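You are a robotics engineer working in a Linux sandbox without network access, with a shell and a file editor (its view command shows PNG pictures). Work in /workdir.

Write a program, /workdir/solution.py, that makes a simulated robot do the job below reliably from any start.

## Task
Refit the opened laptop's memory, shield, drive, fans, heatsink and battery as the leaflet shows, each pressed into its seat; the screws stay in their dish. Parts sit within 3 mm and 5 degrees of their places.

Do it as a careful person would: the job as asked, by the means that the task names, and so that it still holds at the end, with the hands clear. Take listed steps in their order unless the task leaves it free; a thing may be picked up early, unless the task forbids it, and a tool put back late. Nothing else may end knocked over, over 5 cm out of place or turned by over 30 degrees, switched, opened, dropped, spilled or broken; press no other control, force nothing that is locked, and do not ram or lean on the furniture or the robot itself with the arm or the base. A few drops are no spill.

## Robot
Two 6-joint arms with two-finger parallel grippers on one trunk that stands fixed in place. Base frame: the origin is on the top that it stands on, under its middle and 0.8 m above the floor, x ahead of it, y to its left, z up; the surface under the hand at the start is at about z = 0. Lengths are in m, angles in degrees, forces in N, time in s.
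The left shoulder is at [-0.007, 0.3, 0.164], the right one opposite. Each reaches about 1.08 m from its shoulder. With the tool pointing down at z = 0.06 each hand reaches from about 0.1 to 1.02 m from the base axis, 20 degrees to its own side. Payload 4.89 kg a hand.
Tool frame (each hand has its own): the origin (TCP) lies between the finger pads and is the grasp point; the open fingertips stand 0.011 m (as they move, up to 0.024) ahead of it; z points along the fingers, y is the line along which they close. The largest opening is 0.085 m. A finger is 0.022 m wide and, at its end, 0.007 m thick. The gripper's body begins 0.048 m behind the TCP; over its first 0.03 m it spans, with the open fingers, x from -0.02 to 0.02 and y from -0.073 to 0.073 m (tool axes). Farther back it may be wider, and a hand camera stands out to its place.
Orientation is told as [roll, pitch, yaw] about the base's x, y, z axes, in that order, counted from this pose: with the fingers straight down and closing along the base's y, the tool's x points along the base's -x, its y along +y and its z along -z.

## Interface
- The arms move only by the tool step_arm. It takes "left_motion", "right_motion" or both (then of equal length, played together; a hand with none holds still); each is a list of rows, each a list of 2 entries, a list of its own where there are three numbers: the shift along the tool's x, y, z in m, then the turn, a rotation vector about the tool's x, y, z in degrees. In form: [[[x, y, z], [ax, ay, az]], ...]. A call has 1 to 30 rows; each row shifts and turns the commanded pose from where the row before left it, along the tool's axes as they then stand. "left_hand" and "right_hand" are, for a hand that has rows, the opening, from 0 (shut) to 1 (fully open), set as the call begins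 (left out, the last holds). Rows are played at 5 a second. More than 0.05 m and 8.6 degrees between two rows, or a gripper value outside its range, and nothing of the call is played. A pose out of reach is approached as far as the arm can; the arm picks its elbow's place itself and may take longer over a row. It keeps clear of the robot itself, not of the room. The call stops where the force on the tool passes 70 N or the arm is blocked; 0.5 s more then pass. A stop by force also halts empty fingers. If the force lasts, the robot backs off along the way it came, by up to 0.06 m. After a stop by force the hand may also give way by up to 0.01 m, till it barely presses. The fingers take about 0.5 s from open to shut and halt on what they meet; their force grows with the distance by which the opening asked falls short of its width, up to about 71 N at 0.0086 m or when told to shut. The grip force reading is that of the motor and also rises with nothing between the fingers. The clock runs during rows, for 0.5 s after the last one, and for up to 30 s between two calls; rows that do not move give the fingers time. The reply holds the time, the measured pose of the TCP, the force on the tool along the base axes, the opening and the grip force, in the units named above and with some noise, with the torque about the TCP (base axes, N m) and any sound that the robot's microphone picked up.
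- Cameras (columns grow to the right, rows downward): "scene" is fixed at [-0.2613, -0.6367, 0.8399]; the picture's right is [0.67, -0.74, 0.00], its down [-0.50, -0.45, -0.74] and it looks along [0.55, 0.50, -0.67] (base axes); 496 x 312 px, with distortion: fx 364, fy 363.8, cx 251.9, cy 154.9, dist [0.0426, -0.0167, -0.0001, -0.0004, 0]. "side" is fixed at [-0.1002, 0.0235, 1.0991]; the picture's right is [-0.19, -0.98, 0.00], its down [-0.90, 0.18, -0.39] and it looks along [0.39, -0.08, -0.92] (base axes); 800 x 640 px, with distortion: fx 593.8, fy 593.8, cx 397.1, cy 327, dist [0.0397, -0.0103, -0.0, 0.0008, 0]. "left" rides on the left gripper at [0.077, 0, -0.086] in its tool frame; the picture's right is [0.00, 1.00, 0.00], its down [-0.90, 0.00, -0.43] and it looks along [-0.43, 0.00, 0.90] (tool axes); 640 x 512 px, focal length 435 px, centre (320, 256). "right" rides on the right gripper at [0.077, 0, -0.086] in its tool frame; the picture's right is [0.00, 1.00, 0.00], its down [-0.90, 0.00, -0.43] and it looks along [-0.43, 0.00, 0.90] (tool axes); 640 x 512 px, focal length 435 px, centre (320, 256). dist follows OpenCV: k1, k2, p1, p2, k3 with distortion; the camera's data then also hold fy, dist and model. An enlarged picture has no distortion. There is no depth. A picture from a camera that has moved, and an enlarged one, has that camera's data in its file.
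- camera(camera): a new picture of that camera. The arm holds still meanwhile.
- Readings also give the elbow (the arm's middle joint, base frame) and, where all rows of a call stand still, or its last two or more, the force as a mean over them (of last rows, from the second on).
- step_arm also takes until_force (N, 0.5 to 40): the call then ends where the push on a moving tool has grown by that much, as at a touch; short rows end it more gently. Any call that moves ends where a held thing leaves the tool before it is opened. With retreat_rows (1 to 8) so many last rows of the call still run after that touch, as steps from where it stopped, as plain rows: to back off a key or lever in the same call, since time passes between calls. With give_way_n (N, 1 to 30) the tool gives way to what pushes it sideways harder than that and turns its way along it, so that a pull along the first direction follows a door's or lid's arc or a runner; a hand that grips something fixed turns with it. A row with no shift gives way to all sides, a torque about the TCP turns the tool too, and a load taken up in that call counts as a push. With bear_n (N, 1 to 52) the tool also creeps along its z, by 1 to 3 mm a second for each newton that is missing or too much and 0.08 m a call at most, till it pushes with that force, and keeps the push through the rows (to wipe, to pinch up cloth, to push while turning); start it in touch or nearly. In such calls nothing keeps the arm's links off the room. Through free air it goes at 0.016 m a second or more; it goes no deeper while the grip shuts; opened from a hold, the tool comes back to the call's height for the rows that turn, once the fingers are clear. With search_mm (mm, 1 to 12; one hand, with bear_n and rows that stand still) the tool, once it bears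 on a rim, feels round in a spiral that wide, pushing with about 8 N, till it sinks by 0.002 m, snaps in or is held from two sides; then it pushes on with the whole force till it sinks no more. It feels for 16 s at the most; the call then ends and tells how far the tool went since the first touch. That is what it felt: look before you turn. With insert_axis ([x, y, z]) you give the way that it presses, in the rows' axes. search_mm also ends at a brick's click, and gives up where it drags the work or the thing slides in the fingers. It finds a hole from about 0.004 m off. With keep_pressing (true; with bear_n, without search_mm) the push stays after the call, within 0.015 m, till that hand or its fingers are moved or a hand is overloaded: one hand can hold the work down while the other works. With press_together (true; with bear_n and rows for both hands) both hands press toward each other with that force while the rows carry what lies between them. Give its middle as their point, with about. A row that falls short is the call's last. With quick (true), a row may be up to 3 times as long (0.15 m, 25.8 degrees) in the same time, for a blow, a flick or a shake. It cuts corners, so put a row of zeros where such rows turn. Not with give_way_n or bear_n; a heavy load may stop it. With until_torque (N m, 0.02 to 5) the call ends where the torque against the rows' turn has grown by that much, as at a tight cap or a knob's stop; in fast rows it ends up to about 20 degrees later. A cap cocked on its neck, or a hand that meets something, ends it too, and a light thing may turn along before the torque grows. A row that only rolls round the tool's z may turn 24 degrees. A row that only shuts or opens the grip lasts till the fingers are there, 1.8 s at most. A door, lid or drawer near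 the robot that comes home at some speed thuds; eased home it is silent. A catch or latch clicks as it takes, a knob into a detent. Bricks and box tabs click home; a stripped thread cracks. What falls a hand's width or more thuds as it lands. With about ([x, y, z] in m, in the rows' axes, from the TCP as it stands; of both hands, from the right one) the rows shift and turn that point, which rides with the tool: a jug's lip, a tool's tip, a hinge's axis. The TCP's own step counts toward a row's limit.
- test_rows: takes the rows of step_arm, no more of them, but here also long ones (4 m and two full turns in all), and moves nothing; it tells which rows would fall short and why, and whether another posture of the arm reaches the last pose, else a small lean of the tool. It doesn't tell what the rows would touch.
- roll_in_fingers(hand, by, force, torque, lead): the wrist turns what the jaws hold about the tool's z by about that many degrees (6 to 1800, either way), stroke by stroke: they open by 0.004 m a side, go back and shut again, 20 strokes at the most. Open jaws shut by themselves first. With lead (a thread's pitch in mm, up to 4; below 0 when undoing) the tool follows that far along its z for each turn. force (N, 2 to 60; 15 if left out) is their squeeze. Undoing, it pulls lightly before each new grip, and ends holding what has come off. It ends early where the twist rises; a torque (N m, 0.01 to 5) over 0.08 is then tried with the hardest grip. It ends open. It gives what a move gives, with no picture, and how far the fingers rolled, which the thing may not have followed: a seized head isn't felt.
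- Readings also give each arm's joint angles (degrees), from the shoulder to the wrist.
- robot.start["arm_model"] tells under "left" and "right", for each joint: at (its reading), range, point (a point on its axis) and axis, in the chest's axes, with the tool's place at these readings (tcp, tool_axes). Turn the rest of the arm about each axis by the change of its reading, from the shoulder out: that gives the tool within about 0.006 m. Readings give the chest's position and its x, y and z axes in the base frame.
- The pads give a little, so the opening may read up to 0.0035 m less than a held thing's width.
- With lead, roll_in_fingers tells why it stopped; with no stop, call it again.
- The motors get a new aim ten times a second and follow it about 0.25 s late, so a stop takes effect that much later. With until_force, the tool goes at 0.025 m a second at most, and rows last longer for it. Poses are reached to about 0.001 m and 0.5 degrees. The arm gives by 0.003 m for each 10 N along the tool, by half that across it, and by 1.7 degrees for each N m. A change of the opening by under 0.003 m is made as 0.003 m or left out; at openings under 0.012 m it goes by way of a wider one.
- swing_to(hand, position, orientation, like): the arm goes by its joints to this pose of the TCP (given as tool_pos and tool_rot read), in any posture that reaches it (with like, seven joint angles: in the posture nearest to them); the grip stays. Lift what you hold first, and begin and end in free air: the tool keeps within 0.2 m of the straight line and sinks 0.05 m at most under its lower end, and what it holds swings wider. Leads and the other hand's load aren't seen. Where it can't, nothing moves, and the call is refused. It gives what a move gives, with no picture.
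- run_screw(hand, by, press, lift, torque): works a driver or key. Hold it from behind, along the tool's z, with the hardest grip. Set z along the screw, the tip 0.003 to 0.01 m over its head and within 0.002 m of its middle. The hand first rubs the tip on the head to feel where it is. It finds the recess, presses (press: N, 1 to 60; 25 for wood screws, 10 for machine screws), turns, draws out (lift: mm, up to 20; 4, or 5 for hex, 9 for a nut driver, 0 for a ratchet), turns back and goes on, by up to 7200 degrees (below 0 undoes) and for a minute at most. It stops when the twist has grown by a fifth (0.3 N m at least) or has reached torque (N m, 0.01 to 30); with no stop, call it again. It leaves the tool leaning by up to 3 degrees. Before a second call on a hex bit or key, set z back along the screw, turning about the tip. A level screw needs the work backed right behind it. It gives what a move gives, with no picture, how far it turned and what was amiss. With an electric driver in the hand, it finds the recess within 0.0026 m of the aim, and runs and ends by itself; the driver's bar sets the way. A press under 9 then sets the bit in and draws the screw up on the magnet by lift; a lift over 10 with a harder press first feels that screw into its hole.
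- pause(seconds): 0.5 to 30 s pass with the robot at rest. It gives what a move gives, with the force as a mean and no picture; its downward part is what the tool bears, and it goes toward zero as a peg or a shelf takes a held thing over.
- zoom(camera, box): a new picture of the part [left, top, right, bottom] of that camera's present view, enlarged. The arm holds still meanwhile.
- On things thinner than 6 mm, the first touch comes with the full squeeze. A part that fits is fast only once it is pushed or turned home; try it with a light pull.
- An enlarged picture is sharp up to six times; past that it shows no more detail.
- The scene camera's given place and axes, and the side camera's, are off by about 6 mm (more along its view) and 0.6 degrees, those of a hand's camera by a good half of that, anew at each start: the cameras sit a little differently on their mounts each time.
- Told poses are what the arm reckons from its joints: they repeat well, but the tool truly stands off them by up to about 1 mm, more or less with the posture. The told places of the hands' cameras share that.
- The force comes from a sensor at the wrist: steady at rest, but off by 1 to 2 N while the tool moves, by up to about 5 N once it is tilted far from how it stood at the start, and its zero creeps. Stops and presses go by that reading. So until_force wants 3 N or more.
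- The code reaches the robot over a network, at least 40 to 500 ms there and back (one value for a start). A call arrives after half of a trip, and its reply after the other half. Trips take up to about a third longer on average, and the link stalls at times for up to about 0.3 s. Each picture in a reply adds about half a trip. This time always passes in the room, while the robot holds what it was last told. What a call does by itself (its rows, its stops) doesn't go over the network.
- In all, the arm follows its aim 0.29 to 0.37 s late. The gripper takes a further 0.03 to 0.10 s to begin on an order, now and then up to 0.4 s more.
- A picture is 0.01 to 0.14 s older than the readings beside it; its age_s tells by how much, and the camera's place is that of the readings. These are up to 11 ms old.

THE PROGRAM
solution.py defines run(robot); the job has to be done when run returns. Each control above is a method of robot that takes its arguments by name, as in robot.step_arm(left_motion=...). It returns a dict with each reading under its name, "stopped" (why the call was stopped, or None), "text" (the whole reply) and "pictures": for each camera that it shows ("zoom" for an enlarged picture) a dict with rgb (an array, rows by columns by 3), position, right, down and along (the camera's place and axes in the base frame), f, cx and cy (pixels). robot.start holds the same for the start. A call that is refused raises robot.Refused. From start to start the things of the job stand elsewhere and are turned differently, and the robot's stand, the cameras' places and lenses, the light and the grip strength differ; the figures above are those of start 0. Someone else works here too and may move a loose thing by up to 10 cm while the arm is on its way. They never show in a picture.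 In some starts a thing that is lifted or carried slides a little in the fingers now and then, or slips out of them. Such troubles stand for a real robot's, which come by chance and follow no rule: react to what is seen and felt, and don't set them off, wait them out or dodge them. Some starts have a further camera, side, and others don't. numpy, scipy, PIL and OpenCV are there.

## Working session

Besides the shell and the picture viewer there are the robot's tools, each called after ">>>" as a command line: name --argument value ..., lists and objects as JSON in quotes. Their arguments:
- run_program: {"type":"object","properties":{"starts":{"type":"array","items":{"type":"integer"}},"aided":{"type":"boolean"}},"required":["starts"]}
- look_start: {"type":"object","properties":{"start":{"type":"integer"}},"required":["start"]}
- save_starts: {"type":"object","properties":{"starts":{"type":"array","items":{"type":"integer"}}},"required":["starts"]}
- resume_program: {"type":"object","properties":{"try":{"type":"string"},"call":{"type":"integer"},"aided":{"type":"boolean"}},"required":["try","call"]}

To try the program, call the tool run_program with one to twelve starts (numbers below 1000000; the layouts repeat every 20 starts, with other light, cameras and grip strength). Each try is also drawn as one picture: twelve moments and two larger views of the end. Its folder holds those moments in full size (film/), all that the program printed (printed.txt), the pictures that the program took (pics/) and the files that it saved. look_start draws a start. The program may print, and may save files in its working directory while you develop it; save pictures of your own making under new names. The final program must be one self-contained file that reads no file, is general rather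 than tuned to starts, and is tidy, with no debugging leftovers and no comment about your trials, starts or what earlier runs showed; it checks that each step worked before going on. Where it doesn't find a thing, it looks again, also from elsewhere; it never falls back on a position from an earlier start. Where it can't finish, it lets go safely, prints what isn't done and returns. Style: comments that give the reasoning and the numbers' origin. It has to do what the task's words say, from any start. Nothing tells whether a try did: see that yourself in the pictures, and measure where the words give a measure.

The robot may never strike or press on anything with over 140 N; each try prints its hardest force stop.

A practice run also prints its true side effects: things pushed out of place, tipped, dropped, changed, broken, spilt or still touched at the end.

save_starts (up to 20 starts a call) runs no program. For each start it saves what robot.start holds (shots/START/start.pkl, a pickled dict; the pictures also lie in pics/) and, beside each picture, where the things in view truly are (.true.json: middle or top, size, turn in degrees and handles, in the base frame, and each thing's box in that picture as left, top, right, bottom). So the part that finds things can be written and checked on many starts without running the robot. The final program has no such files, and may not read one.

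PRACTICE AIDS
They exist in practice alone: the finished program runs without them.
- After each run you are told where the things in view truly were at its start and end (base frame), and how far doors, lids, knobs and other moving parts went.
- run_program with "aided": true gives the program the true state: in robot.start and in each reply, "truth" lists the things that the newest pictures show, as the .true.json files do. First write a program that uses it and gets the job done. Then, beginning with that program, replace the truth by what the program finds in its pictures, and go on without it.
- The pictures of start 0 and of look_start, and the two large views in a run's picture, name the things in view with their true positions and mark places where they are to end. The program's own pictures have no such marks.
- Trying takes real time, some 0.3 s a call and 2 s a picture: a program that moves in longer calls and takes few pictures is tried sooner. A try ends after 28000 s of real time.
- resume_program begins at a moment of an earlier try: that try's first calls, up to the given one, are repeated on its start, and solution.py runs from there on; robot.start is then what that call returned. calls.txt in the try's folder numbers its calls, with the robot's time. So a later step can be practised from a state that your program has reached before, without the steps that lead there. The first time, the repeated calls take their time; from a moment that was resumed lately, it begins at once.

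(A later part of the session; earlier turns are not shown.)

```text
truly, at the start (base frame, m): memory module middle [0.235, 0.12, 0.016], turned -90.0 degrees; memory shield middle [0.17, 0.12, 0.013], turned -90.0 degrees; teal ssd middle [0.203, 0.025, 0.016], turned 0.0 degrees; brown cooling fan middle [0.191, 0.317, 0.018], turned -90.0 degrees; black cooling fan middle [0.195, 0.227, 0.018], turned -90.0 degrees; heatsink middle [0.342, 0.181, 0.016], turned -90.0 degrees; laptop battery middle [0.474, -0.43, 0.005], turned -90.0 degrees; keyboard ribbon cable middle [0.338, -0.314, 0.009], turned to -0.0 degrees (shut 0.0, open 50.0); sensor ribbon cable middle [0.327, -0.35, 0.01], turned to -0.0 degrees (shut 0.0, open 50.0); backlight ribbon cable middle [0.326, -0.339, 0.01], turned to -0.0 degrees (shut 0.0, open 50.0); usb board ribbon cable middle [0.331, -0.38, 0.009], turned to -0.0 degrees (shut 0.0, open 50.0); red antenna lead middle [0.362, -0.503, 0.045], turned to 150.0 degrees (shut 0.0, open 150.0); touchpad ribbon cable middle [0.338, -0.276, 0.009], turned to -0.0 degrees (shut 0.0, open 50.0); keyboard connector latch middle [0.314, -0.314, 0.012], turned to -0.0 degrees (shut 0.0, open 90.0); bit magnetiser middle [0.435, -0.021, 0.01], turned -90.0 degrees; laptop lid middle [0.299, -0.3, 0.003], turned to -0.0 degrees (shut 0.0, open 135.0)
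truly, at the end (base frame, m): memory module middle [0.235, 0.12, 0.016], turned -90.0 degrees; memory shield middle [0.17, 0.12, 0.013], turned -90.0 degrees; teal ssd middle [0.203, 0.025, 0.016], turned 0.0 degrees; brown cooling fan middle [0.272, -0.181, 0.011], turned -91.0 degrees; black cooling fan middle [0.275, -0.406, 0.011], turned -90.0 degrees; heatsink middle [0.262, -0.299, 0.012], turned -90.0 degrees; laptop battery middle [0.474, -0.43, 0.005], turned -90.0 degrees; opened laptop middle [0.299, -0.299, 0.012], turned -90.0 degrees; keyboard connector latch middle [0.315, -0.312, 0.012], turned to -0.0 degrees (shut 0.0, open 90.0); blue precision screwdriver middle [0.152, -0.287, 0.011], turned 1.0 degrees; backlight connector latch middle [0.316, -0.338, 0.012], turned to -0.0 degrees (shut 0.0, open 90.0); laptop lid middle [0.3, -0.299, 0.003], turned to -0.0 degrees (shut 0.0, open 135.0); touchpad connector latch middle [0.315, -0.275, 0.012], turned to -0.0 degrees (shut 0.0, open 90.0); sensor connector latch middle [0.315, -0.349, 0.012], turned to -0.0 degrees (shut 0.0, open 90.0); backlight ribbon cable middle [0.327, -0.338, 0.01], turned to -0.0 degrees (shut 0.0, open 50.0); usb board connector latch middle [0.315, -0.378, 0.012], turned to -0.0 degrees (shut 0.0, open 90.0)
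truly, parts that move: keyboard ribbon cable turns from 0 (shut) to 50 (open) degrees: -0 at the start, -0 to -0 on the way, -0 at the end; sensor ribbon cable turns from 0 (shut) to 50 (open) degrees: -0 at the start, -0 to -0 on the way, -0 at the end; backlight ribbon cable turns from 0 (shut) to 50 (open) degrees: -0 at the start, -0 to -0 on the way, -0 at the end; usb board ribbon cable turns from 0 (shut) to 50 (open) degrees: -0 at the start, -0 to -0 on the way, -0 at the end; red antenna lead turns from 0 (shut) to 150 (open) degrees: 150 at the start, 150 to 150 on the way, 150 at the end; touchpad ribbon cable turns from 0 (shut) to 50 (open) degrees: -0 at the start, -0 to -0 on the way, 0 at the end; keyboard connector latch turns from 0 (shut) to 90 (open) degrees: -0 at the start, -0 to -0 on the way, -0 at the end; laptop lid turns from 0 (shut) to 135 (open) degrees: -0 at the start, -0 to -0 on the way, -0 at the end
real 778 s; 0 troubles; sss 3 seated

start 61: the program ran to its end; ended at 470 s after 239 calls; force stops 0; side effects: none; picture: runs/113_start61/film.png
truly, at the start (base frame, m): memory module middle [0.235, 0.12, 0.016], turned -90.0 degrees; memory shield middle [0.17, 0.12, 0.013], turned -90.0 degrees; teal ssd middle [0.203, 0.025, 0.016], turned 0.0 degrees; brown cooling fan middle [0.191, 0.317, 0.018], turned -90.0 degrees; black cooling fan middle [0.195, 0.227, 0.018], turned -90.0 degrees; heatsink middle [0.342, 0.181, 0.016], turned -90.0 degrees; laptop battery middle [0.474, -0.43, 0.005], turned -90.0 degrees; laptop leaflet middle [0.581, -0.005, 0.133], turned -91.0 degrees; red antenna lead middle [0.362, -0.503, 0.045], turned to 150.0 degrees (shut 0.0, open 150.0); bit magnetiser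 middle [0.435, -0.021, 0.01], turned -90.0 degrees; red screwdriver middle [0.33, -0.062, 0.007], turned 98.0 degrees; drive tester middle [0.59, -0.66, 0.012], turned -90.0 degrees; usb board ribbon cable middle [0.331, -0.38, 0.009], turned to -0.0 degrees (shut 0.0, open 50.0); test button middle [0.584, -0.693, 0.026], slid to -0.0 (shut 0.0, open 0.002); laptop parts rest middle [0.265, 0.175, 0.008], turned -90.0 degrees; white antenna lead middle [0.271, -0.104, 0.005], turned to 0.0 degrees (shut 0.0, open 150.0)
truly, at the end (base frame, m): memory module middle [0.235, 0.12, 0.016], turned -90.0 degrees; memory shield middle [0.17, 0.12, 0.013], turned -90.0 degrees; teal ssd middle [0.203, 0.025, 0.016], turned 0.0 degrees; brown cooling fan middle [0.271, -0.182, 0.011], turned -91.0 degrees; black cooling fan middle [0.274, -0.408, 0.011], turned -89.0 degrees; heatsink middle [0.262, -0.3, 0.012], turned -90.0 degrees; laptop battery middle [0.474, -0.43, 0.005], turned -90.0 degrees; opened laptop middle [0.298, -0.3, 0.012], turned -90.0 degrees; keyboard connector latch middle [0.314, -0.314, 0.012], turned to -0.0 degrees (shut 0.0, open 90.0); blue precision screwdriver middle [0.152, -0.287, 0.011], turned 1.0 degrees; backlight connector latch middle [0.315, -0.339, 0.012], turned to -0.0 degrees (shut 0.0, open 90.0); sensor connector latch middle [0.315, -0.35, 0.012], turned to -0.0 degrees (shut 0.0, open 90.0); touchpad connector latch middle [0.314, -0.276, 0.012], turned to -0.0 degrees (shut 0.0, open 90.0); laptop lid middle [0.299, -0.3, 0.003], turned to -0.0 degrees (shut 0.0, open 135.0); backlight ribbon cable middle [0.326, -0.339, 0.01], turned to -0.0 degrees (shut 0.0, open 50.0); usb board connector latch middle [0.314, -0.379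, 0.012], turned to -0.0 degrees (shut 0.0, open 90.0)
truly, parts that move: red antenna lead turns from 0 (shut) to 150 (open) degrees: 150 at the start, 150 to 150 on the way, 150 at the end; usb board ribbon cable turns from 0 (shut) to 50 (open) degrees: -0 at the start, -0 to -0 on the way, -0 at the end; test button slides from 0 (shut) to 2 (open) mm: -0 at the start, -0 to -0 on the way, -0 at the end; white antenna lead turns from 0 (shut) to 150 (open) degrees: 0 at the start, 0 to 0 on the way, 0 at the end; right fan wheel turns from 0 (shut) to 360 (open) degrees: -0 at the start, -0 to 0.5 on the way, 0.5 at the end; sensor ribbon cable turns from 0 (shut) to 50 (open) degrees: -0 at the start, -0 to -0 on the way, -0 at the end; left fan wheel turns from 0 (shut) to 360 (open) degrees: 0 at the start, -0.4 to 0 on the way, -0.4 at the end; audio board connector latch turns from 0 (shut) to 90 (open) degrees: -0 at the start, -0 to -0 on the way, -0 at the end
real 690 s; 0 troubles; sss 3 seated

start 66: the program ran to its end; ended at 639 s after 313 calls; force stops 0; side effects: none; picture: runs/113_start66/film.png
truly, at the start (base frame, m): memory module middle [0.235, 0.12, 0.016], turned -90.0 degrees; memory shield middle [0.17, 0.12, 0.013], turned -90.0 degrees; teal ssd middle [0.203, 0.025, 0.016], turned 0.0 degrees; brown cooling fan middle [0.191, 0.317, 0.018], turned -90.0 degrees; black cooling fan middle [0.195, 0.227, 0.018], turned -90.0 degrees; heatsink middle [0.342, 0.181, 0.016], turned -90.0 degrees; laptop battery middle [0.548, -0.434, 0.003], turned 95.0 degrees; touchpad ribbon cable middle [0.338, -0.276, 0.009], turned to -0.0 degrees (shut 0.0, open 50.0); audio board ribbon cable middle [0.325,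 -0.217, 0.01], turned to -0.0 degrees (shut 0.0, open 50.0); touchpad connector latch middle [0.314, -0.276, 0.012], turned to -0.0 degrees (shut 0.0, open 90.0); audio board connector latch middle [0.314, -0.218, 0.012], turned to -0.0 degrees (shut 0.0, open 90.0); keyboard ribbon cable middle [0.338, -0.314, 0.009], turned to -0.0 degrees (shut 0.0, open 50.0); keyboard connector latch middle [0.314, -0.314, 0.012], turned to -0.0 degrees (shut 0.0, open 90.0); backlight ribbon cable middle [0.326, -0.339, 0.01], turned to -0.0 degrees (shut 0.0, open 50.0); backlight connector latch middle [0.315, -0.339, 0.012], turned to -0.0 degrees (shut 0.0, open 90.0); sensor ribbon cable middle [0.327, -0.35, 0.01], turned to -0.0 degrees (shut 0.0, open 50.0)
truly, at the end (base frame, m): memory module middle [0.235, 0.12, 0.016], turned -90.0 degrees; memory shield middle [0.17, 0.12, 0.013], turned -90.0 degrees; teal ssd middle [0.203, 0.025, 0.016], turned 0.0 degrees; brown cooling fan middle [0.272, -0.18, 0.011], turned -91.0 degrees; black cooling fan middle [0.274, -0.405, 0.011], turned -90.0 degrees; heatsink middle [0.263, -0.298, 0.012], turned -90.0 degrees; laptop battery middle [0.548, -0.434, 0.003], turned 95.0 degrees; opened laptop middle [0.299, -0.298, 0.012], turned -90.0 degrees; keyboard connector latch middle [0.315, -0.312, 0.012], turned to -0.0 degrees (shut 0.0, open 90.0); blue precision screwdriver middle [0.152, -0.287, 0.011], turned 1.0 degrees; backlight connector latch middle [0.316, -0.337, 0.012], turned to -0.0 degrees (shut 0.0, open 90.0); laptop lid middle [0.3, -0.298, 0.003], turned to -0.0 degrees (shut 0.0, open 135.0); sensor connector latch middle [0.315, -0.348, 0.012], turned to -0.0 degrees (shut 0.0, open 90.0); touchpad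 connector latch middle [0.315, -0.274, 0.012], turned to -0.0 degrees (shut 0.0, open 90.0); backlight ribbon cable middle [0.327, -0.337, 0.01], turned to -0.0 degrees (shut 0.0, open 50.0); usb board connector latch middle [0.314, -0.377, 0.012], turned to -0.0 degrees (shut 0.0, open 90.0)
truly, parts that move: touchpad ribbon cable turns from 0 (shut) to 50 (open) degrees: -0 at the start, -0 to -0 on the way, 0 at the end; audio board ribbon cable turns from 0 (shut) to 50 (open) degrees: -0 at the start, -0 to -0 on the way, -0 at the end; touchpad connector latch turns from 0 (shut) to 90 (open) degrees: -0 at the start, -0 to -0 on the way, -0 at the end; audio board connector latch turns from 0 (shut) to 90 (open) degrees: -0 at the start, -0 to -0 on the way, -0 at the end; keyboard ribbon cable turns from 0 (shut) to 50 (open) degrees: -0 at the start, -0 to -0 on the way, -0 at the end; keyboard connector latch turns from 0 (shut) to 90 (open) degrees: -0 at the start, -0 to -0 on the way, -0 at the end; backlight ribbon cable turns from 0 (shut) to 50 (open) degrees: -0 at the start, -0 to -0 on the way, -0 at the end; backlight connector latch turns from 0 (shut) to 90 (open) degrees: -0 at the start, -0 to -0 on the way, -0 at the end
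real 984 s; 0 troubles; sspsspsps 3 seated

start 69: the program ran to its end; ended at 444 s after 217 calls; force stops 0; side effects: none; picture: runs/113_start69/film.png
truly, at the start (base frame, m): memory module middle [0.235, 0.12, 0.016], turned -90.0 degrees; memory shield middle [0.17, 0.12, 0.013], turned -90.0 degrees; teal ssd middle [0.203, 0.025, 0.016], turned 0.0 degrees; brown cooling fan middle [0.191, 0.317, 0.018], turned -90.0 degrees; black cooling fan middle [0.195, 0.227, 0.018], turned -90.0 degrees; heatsink middle [0.342, 0.181, 0.016], turned -90.0 degrees; laptop battery middle [0.474, -0.43, 0.005], turned -90.0 degrees; red antenna lead middle [0.362, -0.503, 0.045], turned to 150.0 degrees (shut 0.0, open 150.0); bit magnetiser middle [0.435, -0.021, 0.01], turned -90.0 degrees; laptop leaflet middle [0.581, -0.048, 0.133], turned -92.0 degrees; red screwdriver middle [0.33, -0.062, 0.007], turned 98.0 degrees; usb board ribbon cable middle [0.331, -0.38, 0.009], turned to -0.0 degrees (shut 0.0, open 50.0); usb board connector latch middle [0.314, -0.379, 0.012], turned to -0.0 degrees (shut 0.0, open 90.0); sensor ribbon cable middle [0.327, -0.35, 0.01], turned to -0.0 degrees (shut 0.0, open 50.0); backlight ribbon cable middle [0.326, -0.339, 0.01], turned to -0.0 degrees (shut 0.0, open 50.0); keyboard ribbon cable middle [0.338, -0.314, 0.009], turned to -0.0 degrees (shut 0.0, open 50.0)
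truly, at the end (base frame, m): memory module middle [0.235, 0.12, 0.016], turned -90.0 degrees; memory shield middle [0.17, 0.12, 0.013], turned -90.0 degrees; teal ssd middle [0.203, 0.025, 0.016], turned 0.0 degrees; brown cooling fan middle [0.271, -0.182, 0.011], turned -90.0 degrees; black cooling fan middle [0.274, -0.408, 0.011], turned -89.0 degrees; heatsink middle [0.262, -0.3, 0.012], turned -90.0 degrees; laptop battery middle [0.474, -0.43, 0.005], turned -90.0 degrees; opened laptop middle [0.298, -0.3, 0.012], turned -90.0 degrees; keyboard connector latch middle [0.315, -0.313, 0.012], turned to -0.0 degrees (shut 0.0, open 90.0); blue precision screwdriver middle [0.152, -0.287, 0.011], turned 1.0 degrees; backlight connector latch middle [0.315, -0.339, 0.012], turned to -0.0 degrees (shut 0.0, open 90.0); sensor connector latch middle [0.315, -0.35, 0.012], turned to -0.0 degrees (shut 0.0, open 90.0); laptop lid middle [0.299, -0.3, 0.003], turned to -0.0 degrees (shut 0.0, open 135.0); touchpad connector latch middle [0.314, -0.276, 0.012], turned to -0.0 degrees (shut 0.0, open 90.0); backlight ribbon cable middle [0.326, -0.339, 0.01], turned to 0.0 degrees (shut 0.0, open 50.0); usb board connector latch middle [0.314, -0.379, 0.012], turned to -0.0 degrees (shut 0.0, open 90.0)
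truly, parts that move: red antenna lead turns from 0 (shut) to 150 (open) degrees: 150 at the start, 150 to 150 on the way, 150 at the end; usb board ribbon cable turns from 0 (shut) to 50 (open) degrees: -0 at the start, -0 to -0 on the way, -0 at the end; usb board connector latch turns from 0 (shut) to 90 (open) degrees: -0 at the start, -0 to -0 on the way, -0 at the end; sensor ribbon cable turns from 0 (shut) to 50 (open) degrees: -0 at the start, -0 to -0 on the way, -0 at the end; backlight ribbon cable turns from 0 (shut) to 50 (open) degrees: -0 at the start, -0 to -0 on the way, 0 at the end; keyboard ribbon cable turns from 0 (shut) to 50 (open) degrees: -0 at the start, -0 to -0 on the way, 0 at the end; tweezers leg turns from 0 (shut) to 3 (open) degrees: -0 at the start, -0 to -0 on the way, -0 at the end; white antenna lead turns from 0 (shut) to 150 (open) degrees: 0 at the start, 0 to 0 on the way, 0 at the end
real 614 s; 0 troubles; sss 3 seated

start 72: the program ran to its end; ended at 473 s after 230 calls; force stops 0; side effects: none; picture: runs/113_start72/film.png
truly, at the start (base frame, m): memory module middle [0.281, 0.48, 0.016], turned -89.0 degrees; memory shield middle [0.216, 0.479, 0.013], turned -89.0 degrees; teal ssd middle [0.251, 0.385, 0.016], turned 1.0 degrees; brown cooling fan middle [0.233, 0.677, 0.018], turned -89.0 degrees; black cooling fan middle [0.239, 0.586, 0.018], turned -89.0 degrees; heatsink middle [0.387, 0.543, 0.016], turned -89.0 degrees; laptop battery middle [0.524, -0.08, 0.005], turned -90.0 degrees; keyboard connector latch middle [0.365, 0.036, 0.012], turned to -0.0 degrees (shut 0.0, open 90.0); backlight connector latch middle [0.365, 0.011, 0.012], turned to -0.0 degrees (shut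 0.0, open 90.0); keyboard ribbon cable middle [0.388, 0.036, 0.009], turned to -0.0 degrees (shut 0.0, open 50.0); touchpad connector latch middle [0.364, 0.074, 0.012], turned to -0.0 degrees (shut 0.0, open 90.0); backlight ribbon cable middle [0.376, 0.011, 0.01], turned to -0.0 degrees (shut 0.0, open 50.0); sensor ribbon cable middle [0.377, 0.0, 0.01], turned to -0.0 degrees (shut 0.0, open 50.0); touchpad ribbon cable middle [0.388, 0.073, 0.009], turned to -0.0 degrees (shut 0.0, open 50.0); opened laptop middle [0.348, 0.05, 0.012], turned -90.0 degrees; usb board connector latch middle [0.364, -0.029, 0.012], turned to -0.0 degrees (shut 0.0, open 90.0)
truly, at the end (base frame, m): memory module middle [0.281, 0.48, 0.016], turned -89.0 degrees; memory shield middle [0.216, 0.479, 0.013], turned -89.0 degrees; teal ssd middle [0.251, 0.385, 0.016], turned 1.0 degrees; brown cooling fan middle [0.321, 0.167, 0.011], turned -91.0 degrees; black cooling fan middle [0.324, -0.058, 0.011], turned -89.0 degrees; heatsink middle [0.312, 0.05, 0.012], turned -90.0 degrees; laptop battery middle [0.524, -0.08, 0.005], turned -90.0 degrees; opened laptop middle [0.348, 0.05, 0.012], turned -90.0 degrees; keyboard connector latch middle [0.365, 0.036, 0.012], turned to -0.0 degrees (shut 0.0, open 90.0); blue precision screwdriver middle [0.202, 0.063, 0.011], turned 1.0 degrees; backlight connector latch middle [0.365, 0.011, 0.012], turned to -0.0 degrees (shut 0.0, open 90.0); sensor connector latch middle [0.365, 0.0, 0.012], turned to -0.0 degrees (shut 0.0, open 90.0); laptop lid middle [0.349, 0.05, 0.003], turned to -0.0 degrees (shut 0.0, open 135.0); touchpad connector latch middle [0.364, 0.074, 0.012], turned to -0.0 degrees (shut 0.0, open 90.0); backlight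 ribbon cable middle [0.376, 0.011, 0.01], turned to -0.0 degrees (shut 0.0, open 50.0); usb board connector latch middle [0.364, -0.029, 0.012], turned to -0.0 degrees (shut 0.0, open 90.0)
truly, parts that move: keyboard connector latch turns from 0 (shut) to 90 (open) degrees: -0 at the start, -0 to -0 on the way, -0 at the end; backlight connector latch turns from 0 (shut) to 90 (open) degrees: -0 at the start, -0 to -0 on the way, -0 at the end; keyboard ribbon cable turns from 0 (shut) to 50 (open) degrees: -0 at the start, -0 to -0 on the way, 0 at the end; touchpad connector latch turns from 0 (shut) to 90 (open) degrees: -0 at the start, -0 to -0 on the way, -0 at the end; backlight ribbon cable turns from 0 (shut) to 50 (open) degrees: -0 at the start, -0 to -0 on the way, -0 at the end; sensor ribbon cable turns from 0 (shut) to 50 (open) degrees: -0 at the start, -0 to -0 on the way, -0 at the end; touchpad ribbon cable turns from 0 (shut) to 50 (open) degrees: -0 at the start, -0 to -0 on the way, -0 at the end; usb board connector latch turns from 0 (shut) to 90 (open) degrees: -0 at the start, -0 to -0 on the way, -0 at the end
real 697 s; 1 troubles; sss 3 seated

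start 78: the program ran to its end; ended at 496 s after 220 calls; force stops 0; side effects: none; picture: runs/113_start78/film.png
truly, at the start (base frame, m): memory module middle [0.227, 0.735, 0.016], turned -92.0 degrees; memory shield middle [0.162, 0.738, 0.013], turned -92.0 degrees; teal ssd middle [0.191, 0.642, 0.016], turned -2.0 degrees; brown cooling fan middle [0.19, 0.934, 0.018], turned -92.0 degrees; black cooling fan middle [0.191, 0.843, 0.018], turned -92.0 degrees; heatsink middle [0.336, 0.792, 0.016], turned -92.0 degrees; laptop battery middle [0.474, 0.17, 0.005], turned -90.0 degrees; red antenna lead middle [0.363, 0.097, 0.045], turned to 150.0 degrees (shut 0.0, open 150.0); nylon spudger middle [0.38, -0.035, 0.003], turned 87.0 degrees; test button middle [0.584, -0.093, 0.026], slid to -0.0 (shut 0.0, open 0.002); drive tester middle [0.59, -0.06, 0.012], turned -90.0 degrees; tweezers leg middle [0.313, 0.057, 0.004], turned to -0.0 degrees (shut 0.0, open 3.0); steel tweezers middle [0.323, 0.063, 0.005], turned -90.0 degrees; laptop parts rest middle [0.259, 0.789, 0.008], turned -92.0 degrees; left fan wheel middle [0.202, 0.936, 0.018], turned to 0.0 degrees (shut 0.0, open 360.0); right fan wheel middle [0.198, 0.836, 0.018], turned to -0.0 degrees (shut 0.0, open 360.0)
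truly, at the end (base frame, m): memory module middle [0.227, 0.735, 0.016], turned -92.0 degrees; memory shield middle [0.162, 0.738, 0.013], turned -92.0 degrees; teal ssd middle [0.191, 0.642, 0.016], turned -2.0 degrees; brown cooling fan middle [0.271, 0.418, 0.011], turned -91.0 degrees; black cooling fan middle [0.274, 0.193, 0.011], turned -90.0 degrees; heatsink middle [0.262, 0.3, 0.012], turned -90.0 degrees; laptop battery middle [0.474, 0.17, 0.005], turned -90.0 degrees; opened laptop middle [0.298, 0.3, 0.012], turned -90.0 degrees; keyboard connector latch middle [0.315, 0.287, 0.012], turned to -0.0 degrees (shut 0.0, open 90.0); blue precision screwdriver middle [0.152, 0.313, 0.011], turned 1.0 degrees; backlight connector latch middle [0.315, 0.261, 0.012], turned to -0.0 degrees (shut 0.0, open 90.0); laptop lid middle [0.299, 0.3, 0.003], turned to -0.0 degrees (shut 0.0, open 135.0); touchpad connector latch middle [0.314, 0.324, 0.012], turned to -0.0 degrees (shut 0.0, open 90.0); sensor connector latch middle [0.315, 0.25, 0.012], turned to -0.0 degrees (shut 0.0, open 90.0); backlight ribbon cable middle [0.326, 0.261, 0.01], turned to -0.0 degrees (shut 0.0, open 50.0); usb board connector latch middle [0.314, 0.221, 0.012], turned to -0.0 degrees (shut 0.0, open 90.0)
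truly, parts that move: red antenna lead turns from 0 (shut) to 150 (open) degrees: 150 at the start, 150 to 150 on the way, 150 at the end; test button slides from 0 (shut) to 2 (open) mm: -0 at the start, -0 to -0 on the way, -0 at the end; tweezers leg turns from 0 (shut) to 3 (open) degrees: -0 at the start, -0 to -0 on the way, -0 at the end; left fan wheel turns from 0 (shut) to 360 (open) degrees: 0 at the start, -0.1 to 0.5 on the way, 0.5 at the end; right fan wheel turns from 0 (shut) to 360 (open) degrees: -0 at the start, -0 to 1 on the way, 1 at the end; usb board connector latch turns from 0 (shut) to 90 (open) degrees: -0 at the start, -0 to -0 on the way, -0 at the end; spray pump head slides from 0 (shut) to 6 (open) mm: -0 at the start, -0 to -0 on the way, -0 at the end; syringe plunger slides from 0 (shut) to 30 (open) mm: 0 at the start, 0 to 0 on the way, 0 at the end
real 716 s; 0 troubles; sspss 3 seated
```

```bash
cd /workdir && ls && cat mk.sh && wc -l src/*.py && cat ed.py
```

```text
__pycache__
ba.py
drops.py
dv.py
e1.py
e10.py
e11.py
e12.py
e13.py
e14.py
e2.py
e3.py
e4.py
e5.py
e6.py
e7.py
e8.py
e9.py
ed.py
ev.py
exp.py
exp2.py
extra.py
fin.py
first.txt
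fs.py
fy.py
goon.py
hm.py
hs.py
hx.txt
last.sh
lg.sh
log.txt
mem.txt
mk.sh
mk1.py
mk2.py
mk3.py
mont.py
mv.py
off.py
off2.py
old_dev.py
olib.py
or2.py
orth.py
ortho.py
pics
po.pkl
pth.py
rb.py
res.py
rf.py
rf1.py
rf2.py
rf3.py
rf4.py
rf5.py
rk.py
rm.py
rubs.txt
runs
shots
solution.py
src
src_bak_0100
src_bak_0320
src_bak_0500
src_bak_0700
src_bak_1040
src_bak_1915
src_bak_2030
src_bak_2100
src_bak_2130
st_land.py
start0
sv.py
sweep.txt
t1.py
t2.py
t3.py
t4.pkl
t4.py
t5.py
t6.py
t7.py
t8.py
t_berth.py
t_fans.py
t_foot.py
t_full.py
t_sh.py
t_share.py
t_spot.py
t_stick.py
t_stick2.py
t_stick3.py
t_yaw.py
tab.py
v
xlib.py
zm.py
zs.txt
#!/bin/sh
# mk.sh            final program;  mk.sh dev [extra.py]  with logging
cd /workdir
cat src/a_head.py src/b_draw0.py src/b_draw1.py src/c_vision.py src/d_arm.py src/e_job.py > solution.py
[ -n "$1" ] && cat src/z_dev.py $2 >> solution.py
python3 -c "import solution"
   99 src/a_head.py
   45 src/b_draw0.py
  106 src/b_draw1.py
  175 src/c_vision.py
  251 src/d_arm.py
  677 src/e_job.py
  165 src/m0.py
  112 src/z_dev.py
 1630 total
A,C,D,E,Z=['/workdir/src/%s.py'%f for f in('a_head','c_vision','d_arm','e_job','z_dev')]
def sub(f, a, b):
    t=open(f).read(); assert t.count(a)==1, (f, a, t.count(a)); open(f,'w').write(t.replace(a,b))
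def cut(f, a, b, new):
    t=open(f).read(); i=t.index(a); j=t.index(b,i) if b else len(t); open(f,'w').write(t[:i]+new+t[j:])
```

```bash
cd /workdir && cat src/d_arm.py
```

```text
# ---------------------------------------------------------------- the arms
# A hand's frame is its tool frame turned half round y: z points up the fingers, and yaw 0, lean 0 is straight down.

TO_TOOL = np.array([-1, 1, -1])
STILL = [[0, 0, 0], [0, 0, 0]]
OPEN, FINGER = 0.085, 0.022  # the widest opening, and a finger's breadth
TOUCH = 3.5  # N, just over the force reading's error in motion
CAMERA = np.array([-0.077, 0, 0.086])  # the hand camera's place in the hand's frame
UPPER_ARM, FOREARM = 0.425, 0.392  # from the arm model
SHORTEST, LONGEST = 0.166, 0.79  # from shoulder to wrist: the elbow folds to 164 degrees, and is not to be stretched
BERTH = 0.108  # the robot keeps a hand's camera and knuckles this far from the middle of a column or shoulder
PARKED = 165  # heading of the idle arm: 5 degrees short of its stop, with its shoulder turned away from the bench
# A shelf hangs over the bench from this x and z on; the wrist's joints are 0.06 m thick round their middles.
SHELF, ROOM = np.array([0.5, 0.48]), 0.08
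CLEAR = 0.09  # TCP height at which the empty fingers pass over everything on the bench


def between(start, end, least=1):
    """At least so many poses up to the end, no farther apart than a row may step (0.05 m, 8.6 degrees)."""
    step = inverse(start) @ end
    count = max(least, int(max(np.linalg.norm(step[:3, 3]) / 0.045, np.linalg.norm(turn_of(step)) / 8)) + 1)
    return [start @ frame(step[:3, 3] * share, turn_of(step) * share) for share in np.linspace(0, 1, count + 1)[1:]]


class Link:
    """The line to the robot: its latest readings, and every sound so far."""

    def __init__(self, robot):
        self.robot, self.now, self.sounds = robot, robot.start, []

    def call(self, name, **arguments):
        try:
            reply = getattr(self.robot, name)(**arguments)
        except self.robot.Refused as refusal:
            raise Trouble(f'{name} was refused: {refusal}') from refusal
        self.now = {**self.now, **reply}
        for text in reply['text'].splitlines():
            if text.startswith('heard'):
                self.sounds += re.findall('snap|pop', text)
        return reply


class Arm:
    def __init__(self, link, name):
        self.link, self.name = link, name
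        self.side = 1 if name == 'left' else -1
        start = link.robot.start
        bases = {hand: np.add(start['chest position'], model['point'][0]) for hand, model in start['arm_model'].items()}
        self.base, self.other_base = bases[name], bases['right' if name == 'left' else 'left']
        self.mount, self.calibrated = np.eye(4), False

    def read(self, what):
        return self.link.now[f'{self.name}_{what}']

    @property
    def pose(self):
        return leaning(self.read('tool_pos'), *self.read('tool_rot')[::-1])

    @property
    def width(self):
        return self.read('grip_width')

    @property
    def tip(self):
        return carry(self.pose, -UP * tip_ahead(self.width))

    def look(self):
        picture = self.link.call('camera', camera=self.name)['pictures'][self.name]
        return View(picture, self.mount, self.pose, self.width)

    def posture(self, pose):
        """What a pose needs: the heading of the arm's plane, the span from shoulder to wrist, and room by the shelf.

        From the arm model: the wrist is 0.242 m up the hand, 0.134 m beside the arm's plane, on a 0.1 m link.
        """
        wrist = carry(pose, UP * 0.242) - self.base
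        heading = np.arctan2(wrist[1], wrist[0]) + self.side * np.arcsin(min(1, 0.134 / np.hypot(*wrist[:2])))
        ahead = np.array([np.cos(heading), np.sin(heading), 0])
        link = np.cross(np.cross(UP, ahead), pose[:3, 2])
        bend = wrist - 0.1 * link / np.linalg.norm(link)
        reach = ahead * (bend @ ahead) + UP * bend[2]
        span = np.linalg.norm(reach)
        along = np.clip((UPPER_ARM ** 2 - FOREARM ** 2 + span ** 2) / (2 * span), 0, UPPER_ARM)
        elbow = (along * reach + np.sqrt(UPPER_ARM ** 2 - along ** 2) * np.cross(reach, np.cross(UP, ahead))) / span
        joints = self.base + np.vstack([wrist, bend, np.linspace(elbow, reach, 7)])
        room = np.linalg.norm(np.maximum(SHELF - joints[:, ::2], 0), axis=1).min()
        return np.degrees(heading), span if bend @ ahead > 0.05 else 0., room

    def crowded(self, pose, width, margin=0.):
        """The base of the arm whose column or shoulder, 0.138 m to its side, the hand would come too close to."""
        hand = carry(pose, [CAMERA, (0, 0.03 + width / 2, 0.05), (0, -0.03 - width / 2, 0.05)])
        for base, bearing in ((self.base, self.posture(pose)[0] - 90 * self.side),
                              (self.other_base, (90 - PARKED) * self.side)):
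            body = np.linspace([base, base], [base * [1, 1, 0], carry(level(base, bearing), (0.138, 0, 0))], 8)
            if np.linalg.norm(hand[:, None] - body.reshape(-1, 3), axis=2).min() < BERTH + margin:
                return base

    def reaches(self, pose, width=OPEN):
        heading, span, room = self.posture(pose)
        return (SHORTEST + 0.004 < span < LONGEST and abs(wrap(yaw_of(pose) - heading)) < 165 and room > ROOM + 0.004
                and self.crowded(pose, width + 0.006) is None)

    def unwound(self, pose):
        """Position, yaw, lean and roll, with the yaw counted as the last joint has to turn for it."""
        roll, lean, yaw = Rotation.from_matrix(pose[:3, :3]).as_euler('xyz', degrees=True)
        heading = self.posture(pose)[0]
        return np.r_[pose[:3, 3], heading + wrap(yaw - heading), lean, roll]

    def rows(self, rows, width=None, **options):
        """Plays the rows; gives why the robot stopped them, or None."""
        if width is not None:
            options[f'{self.name}_hand'] = float(np.clip(width / OPEN, 0, 1))
        for first in range(0, len(rows), 30):
            stopped = self.link.call('step_arm', **{f'{self.name}_motion': rows[first:first + 30]}, **options)['stopped']
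            if stopped:
                return stopped

    def row(self, shift, turn=(0, 0, 0)):
        """The row for a shift and a turn along the base's axes."""
        return [(TO_TOOL * (np.asarray(step) @ self.pose[:3, :3])).tolist() for step in (shift, turn)]

    def follow(self, poses, width=None, **options):
        start = self.pose
        poses = [pose for a, b in zip([start] + poses, poses) for pose in between(a, b)]
        steps = [inverse(a) @ b for a, b in zip([start] + poses, poses)]
        rows = [[(TO_TOOL * step[:3, 3]).tolist(), (TO_TOOL * turn_of(step)).tolist()] for step in steps]
        stopped = self.rows(rows + [STILL], width, **options) or ''
        # Out of reach the arm falls short without a word, so its arrival is checked.
        if np.linalg.norm((self.pose - poses[-1])[:3, 3]) < 0.005:
            return
        if 'left the tool' in stopped:
            raise Slip('the load shifted')
        if not stopped:
            raise Short(f'the {self.name} hand fell short')
        back = (start - self.pose)[:3, 3]
        self.shift(back * min(1, 0.03 / (np.linalg.norm(back) + MM)))
        raise Trouble(f'the {self.name} hand did not arrive: {stopped}')

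    def ease(self, pose, width, margin):
        """Shifts a pose, a millimetre at a time, until the shelf, the robot's body and the arm's length allow it."""
        for _ in range(300):
            _, span, room = self.posture(pose)
            base = self.base if span < SHORTEST else self.crowded(pose, width, margin)
            if room < ROOM:
                way = np.array([-1., 0, -1])
            elif base is not None:
                way = (pose[:3, 3] - base) * [1, 1, 0]
            elif span > LONGEST + 0.015:
                way = (self.base - pose[:3, 3]) * [1, 1, 0]
            else:
                break
            pose = frame(MM * way / np.linalg.norm(way)) @ pose
        return pose

    def way_to(self, goal, width, stride, margin, near):
        """Poses as nearly in line as the arm allows; unless they are near an end, they give its body a margin more."""
        start, end = self.unwound(self.pose), self.unwound(goal)
        scale = np.repeat([1, 0.005], 3)  # a degree counts as 5 mm
        count = np.linalg.norm(((end - start) * scale).reshape(2, 3), axis=1).max() / stride
        steps = np.linspace(start, end, int(count) + 2)[1:]
        from_ends = np.linalg.norm(np.delete((steps[:, None] - [start, end]) * scale, 2, axis=2), axis=2).min(1)
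        return [self.ease(leaning(step[:3], *step[3:]), width, np.clip(distance - near, 0, margin))
                for step, distance in zip(steps, from_ends)]

    def move(self, goal, width=None, stride=0.03, **options):
        """Where the robot will not go the close way round itself, a wider one is tried."""
        try:
            self.follow(self.way_to(goal, width or self.width, stride, 0.02, 0.02), width, **options)
        except Short:
            self.follow(self.way_to(goal, width or self.width, stride, 0.06, 0), width, **options)

    def travel(self, goal, height, width=None, stride=0.03):
        """Up, across with the TCP at least this high, and down; the fingers change their opening up there."""
        for pose in self.pose, goal:
            if pose[2, 3] < height - 0.005:
                self.move(raised(pose, height - pose[2, 3]), width if pose is goal else None, stride)
        self.move(goal, width, stride)

    def settle(self, goal):
        """The last millimetres: the arm takes aims in whole millimetres and half degrees, so only those are asked."""
        for _ in range(4):
            shift = np.round((goal - self.pose)[:3, 3] / (1.05 * MM)) * MM
            turn = np.round(turn_of(goal @ inverse(self.pose)) / 0.55) * 0.5
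            if not (shift.any() or turn.any()):
                return
            self.rows([self.row(shift, turn), STILL])

    def descend(self, goal):
        """To a pose close over something: in line with it first, then down; gives whether a touch ended that early."""
        above = raised(goal, self.pose[2, 3] - goal[2, 3])
        if np.linalg.norm((above - self.pose)[:2, 3]) > 0.002 or np.linalg.norm(turn_of(above @ inverse(self.pose))) > 1:
            self.move(above, stride=0.006)
        touched = self.lower(self.pose[2, 3] - goal[2, 3], 0.003)
        if not touched:
            self.settle(goal)
        return touched

    def shift(self, way, stride=0.01, width=None, **options):
        count = int(np.linalg.norm(way) / stride) + 1
        return self.rows([self.row(np.divide(way, count))] * count, width, **options)

    def lower(self, depth, stride=0.001):
        """Straight down by whole millimetres; gives whether it touched something on the way."""
        return depth > 0.5 * MM and bool(self.shift(-UP * round(depth, 3), stride, until_force=TOUCH))

    def bearing(self, force):
        """The options with which rows keep up a downward push."""
        return {'bear_n': force, 'insert_axis': self.row(-UP)[0]}

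    def push(self, force):
        """Under load the arm spreads outward with 0.3 of the force; giving way keeps that from dragging the work."""
        self.rows([STILL] * 8, give_way_n=2, **self.bearing(force))

    def fingers(self, width):
        return self.rows([STILL] * 3, width)

    def around(self, radius, bearing, height=0.28):
        return level(carry(level(self.base * [1, 1, 0], bearing), (radius, 0, height)), bearing)

    def swing(self, bearing):
        """Round its own base on a tight circle, which stays in front of the shelf and above the bench's things."""
        start = np.degrees(np.arctan2(*(self.pose[:2, 3] - self.base[:2])[::-1]))
        height = max(self.pose[2, 3], 0.12)
        self.travel(self.around(0.3, start, height), height, OPEN)
        self.move(self.around(0.3, start))
        self.follow([self.around(0.3, step) for step in np.linspace(start, bearing, int(abs(bearing - start) / 7) + 2)[1:]])

    def park(self):
        """Out to its side, so that the other arm can work right up to this one's base."""
        self.swing(125 * self.side)
        self.move(self.around(0.45, (PARKED - 17) * self.side))  # at this radius the arm heads 17 degrees farther round

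    def unpark(self):
        self.move(self.around(0.3, 125 * self.side))
        self.swing(0)

    def draw_back(self):
        """Away from the shelf, level, and outward so that the hands do not meet."""
        back = self.pose[0, 3] - 0.32
        if back > 0:
            self.shift(np.array([-back, 0.4 * back * self.side, 0]), 0.03)

    def lookouts(self, point, distance, yaws, leans):
        """The poses in reach from which the point shows above the fingers."""
        poses = [leaning((0, 0, 0), yaw, lean) for lean in leans for yaw in yaws]
        for pose in poses:
            # The upper middle of the picture lies 14 degrees ahead of the fingers' direction.
            pose[:3, 3] = point - carry(pose, CAMERA + distance * np.array([0.24, 0, -0.97]))
        return [pose for pose in poses if self.reaches(pose)]
```

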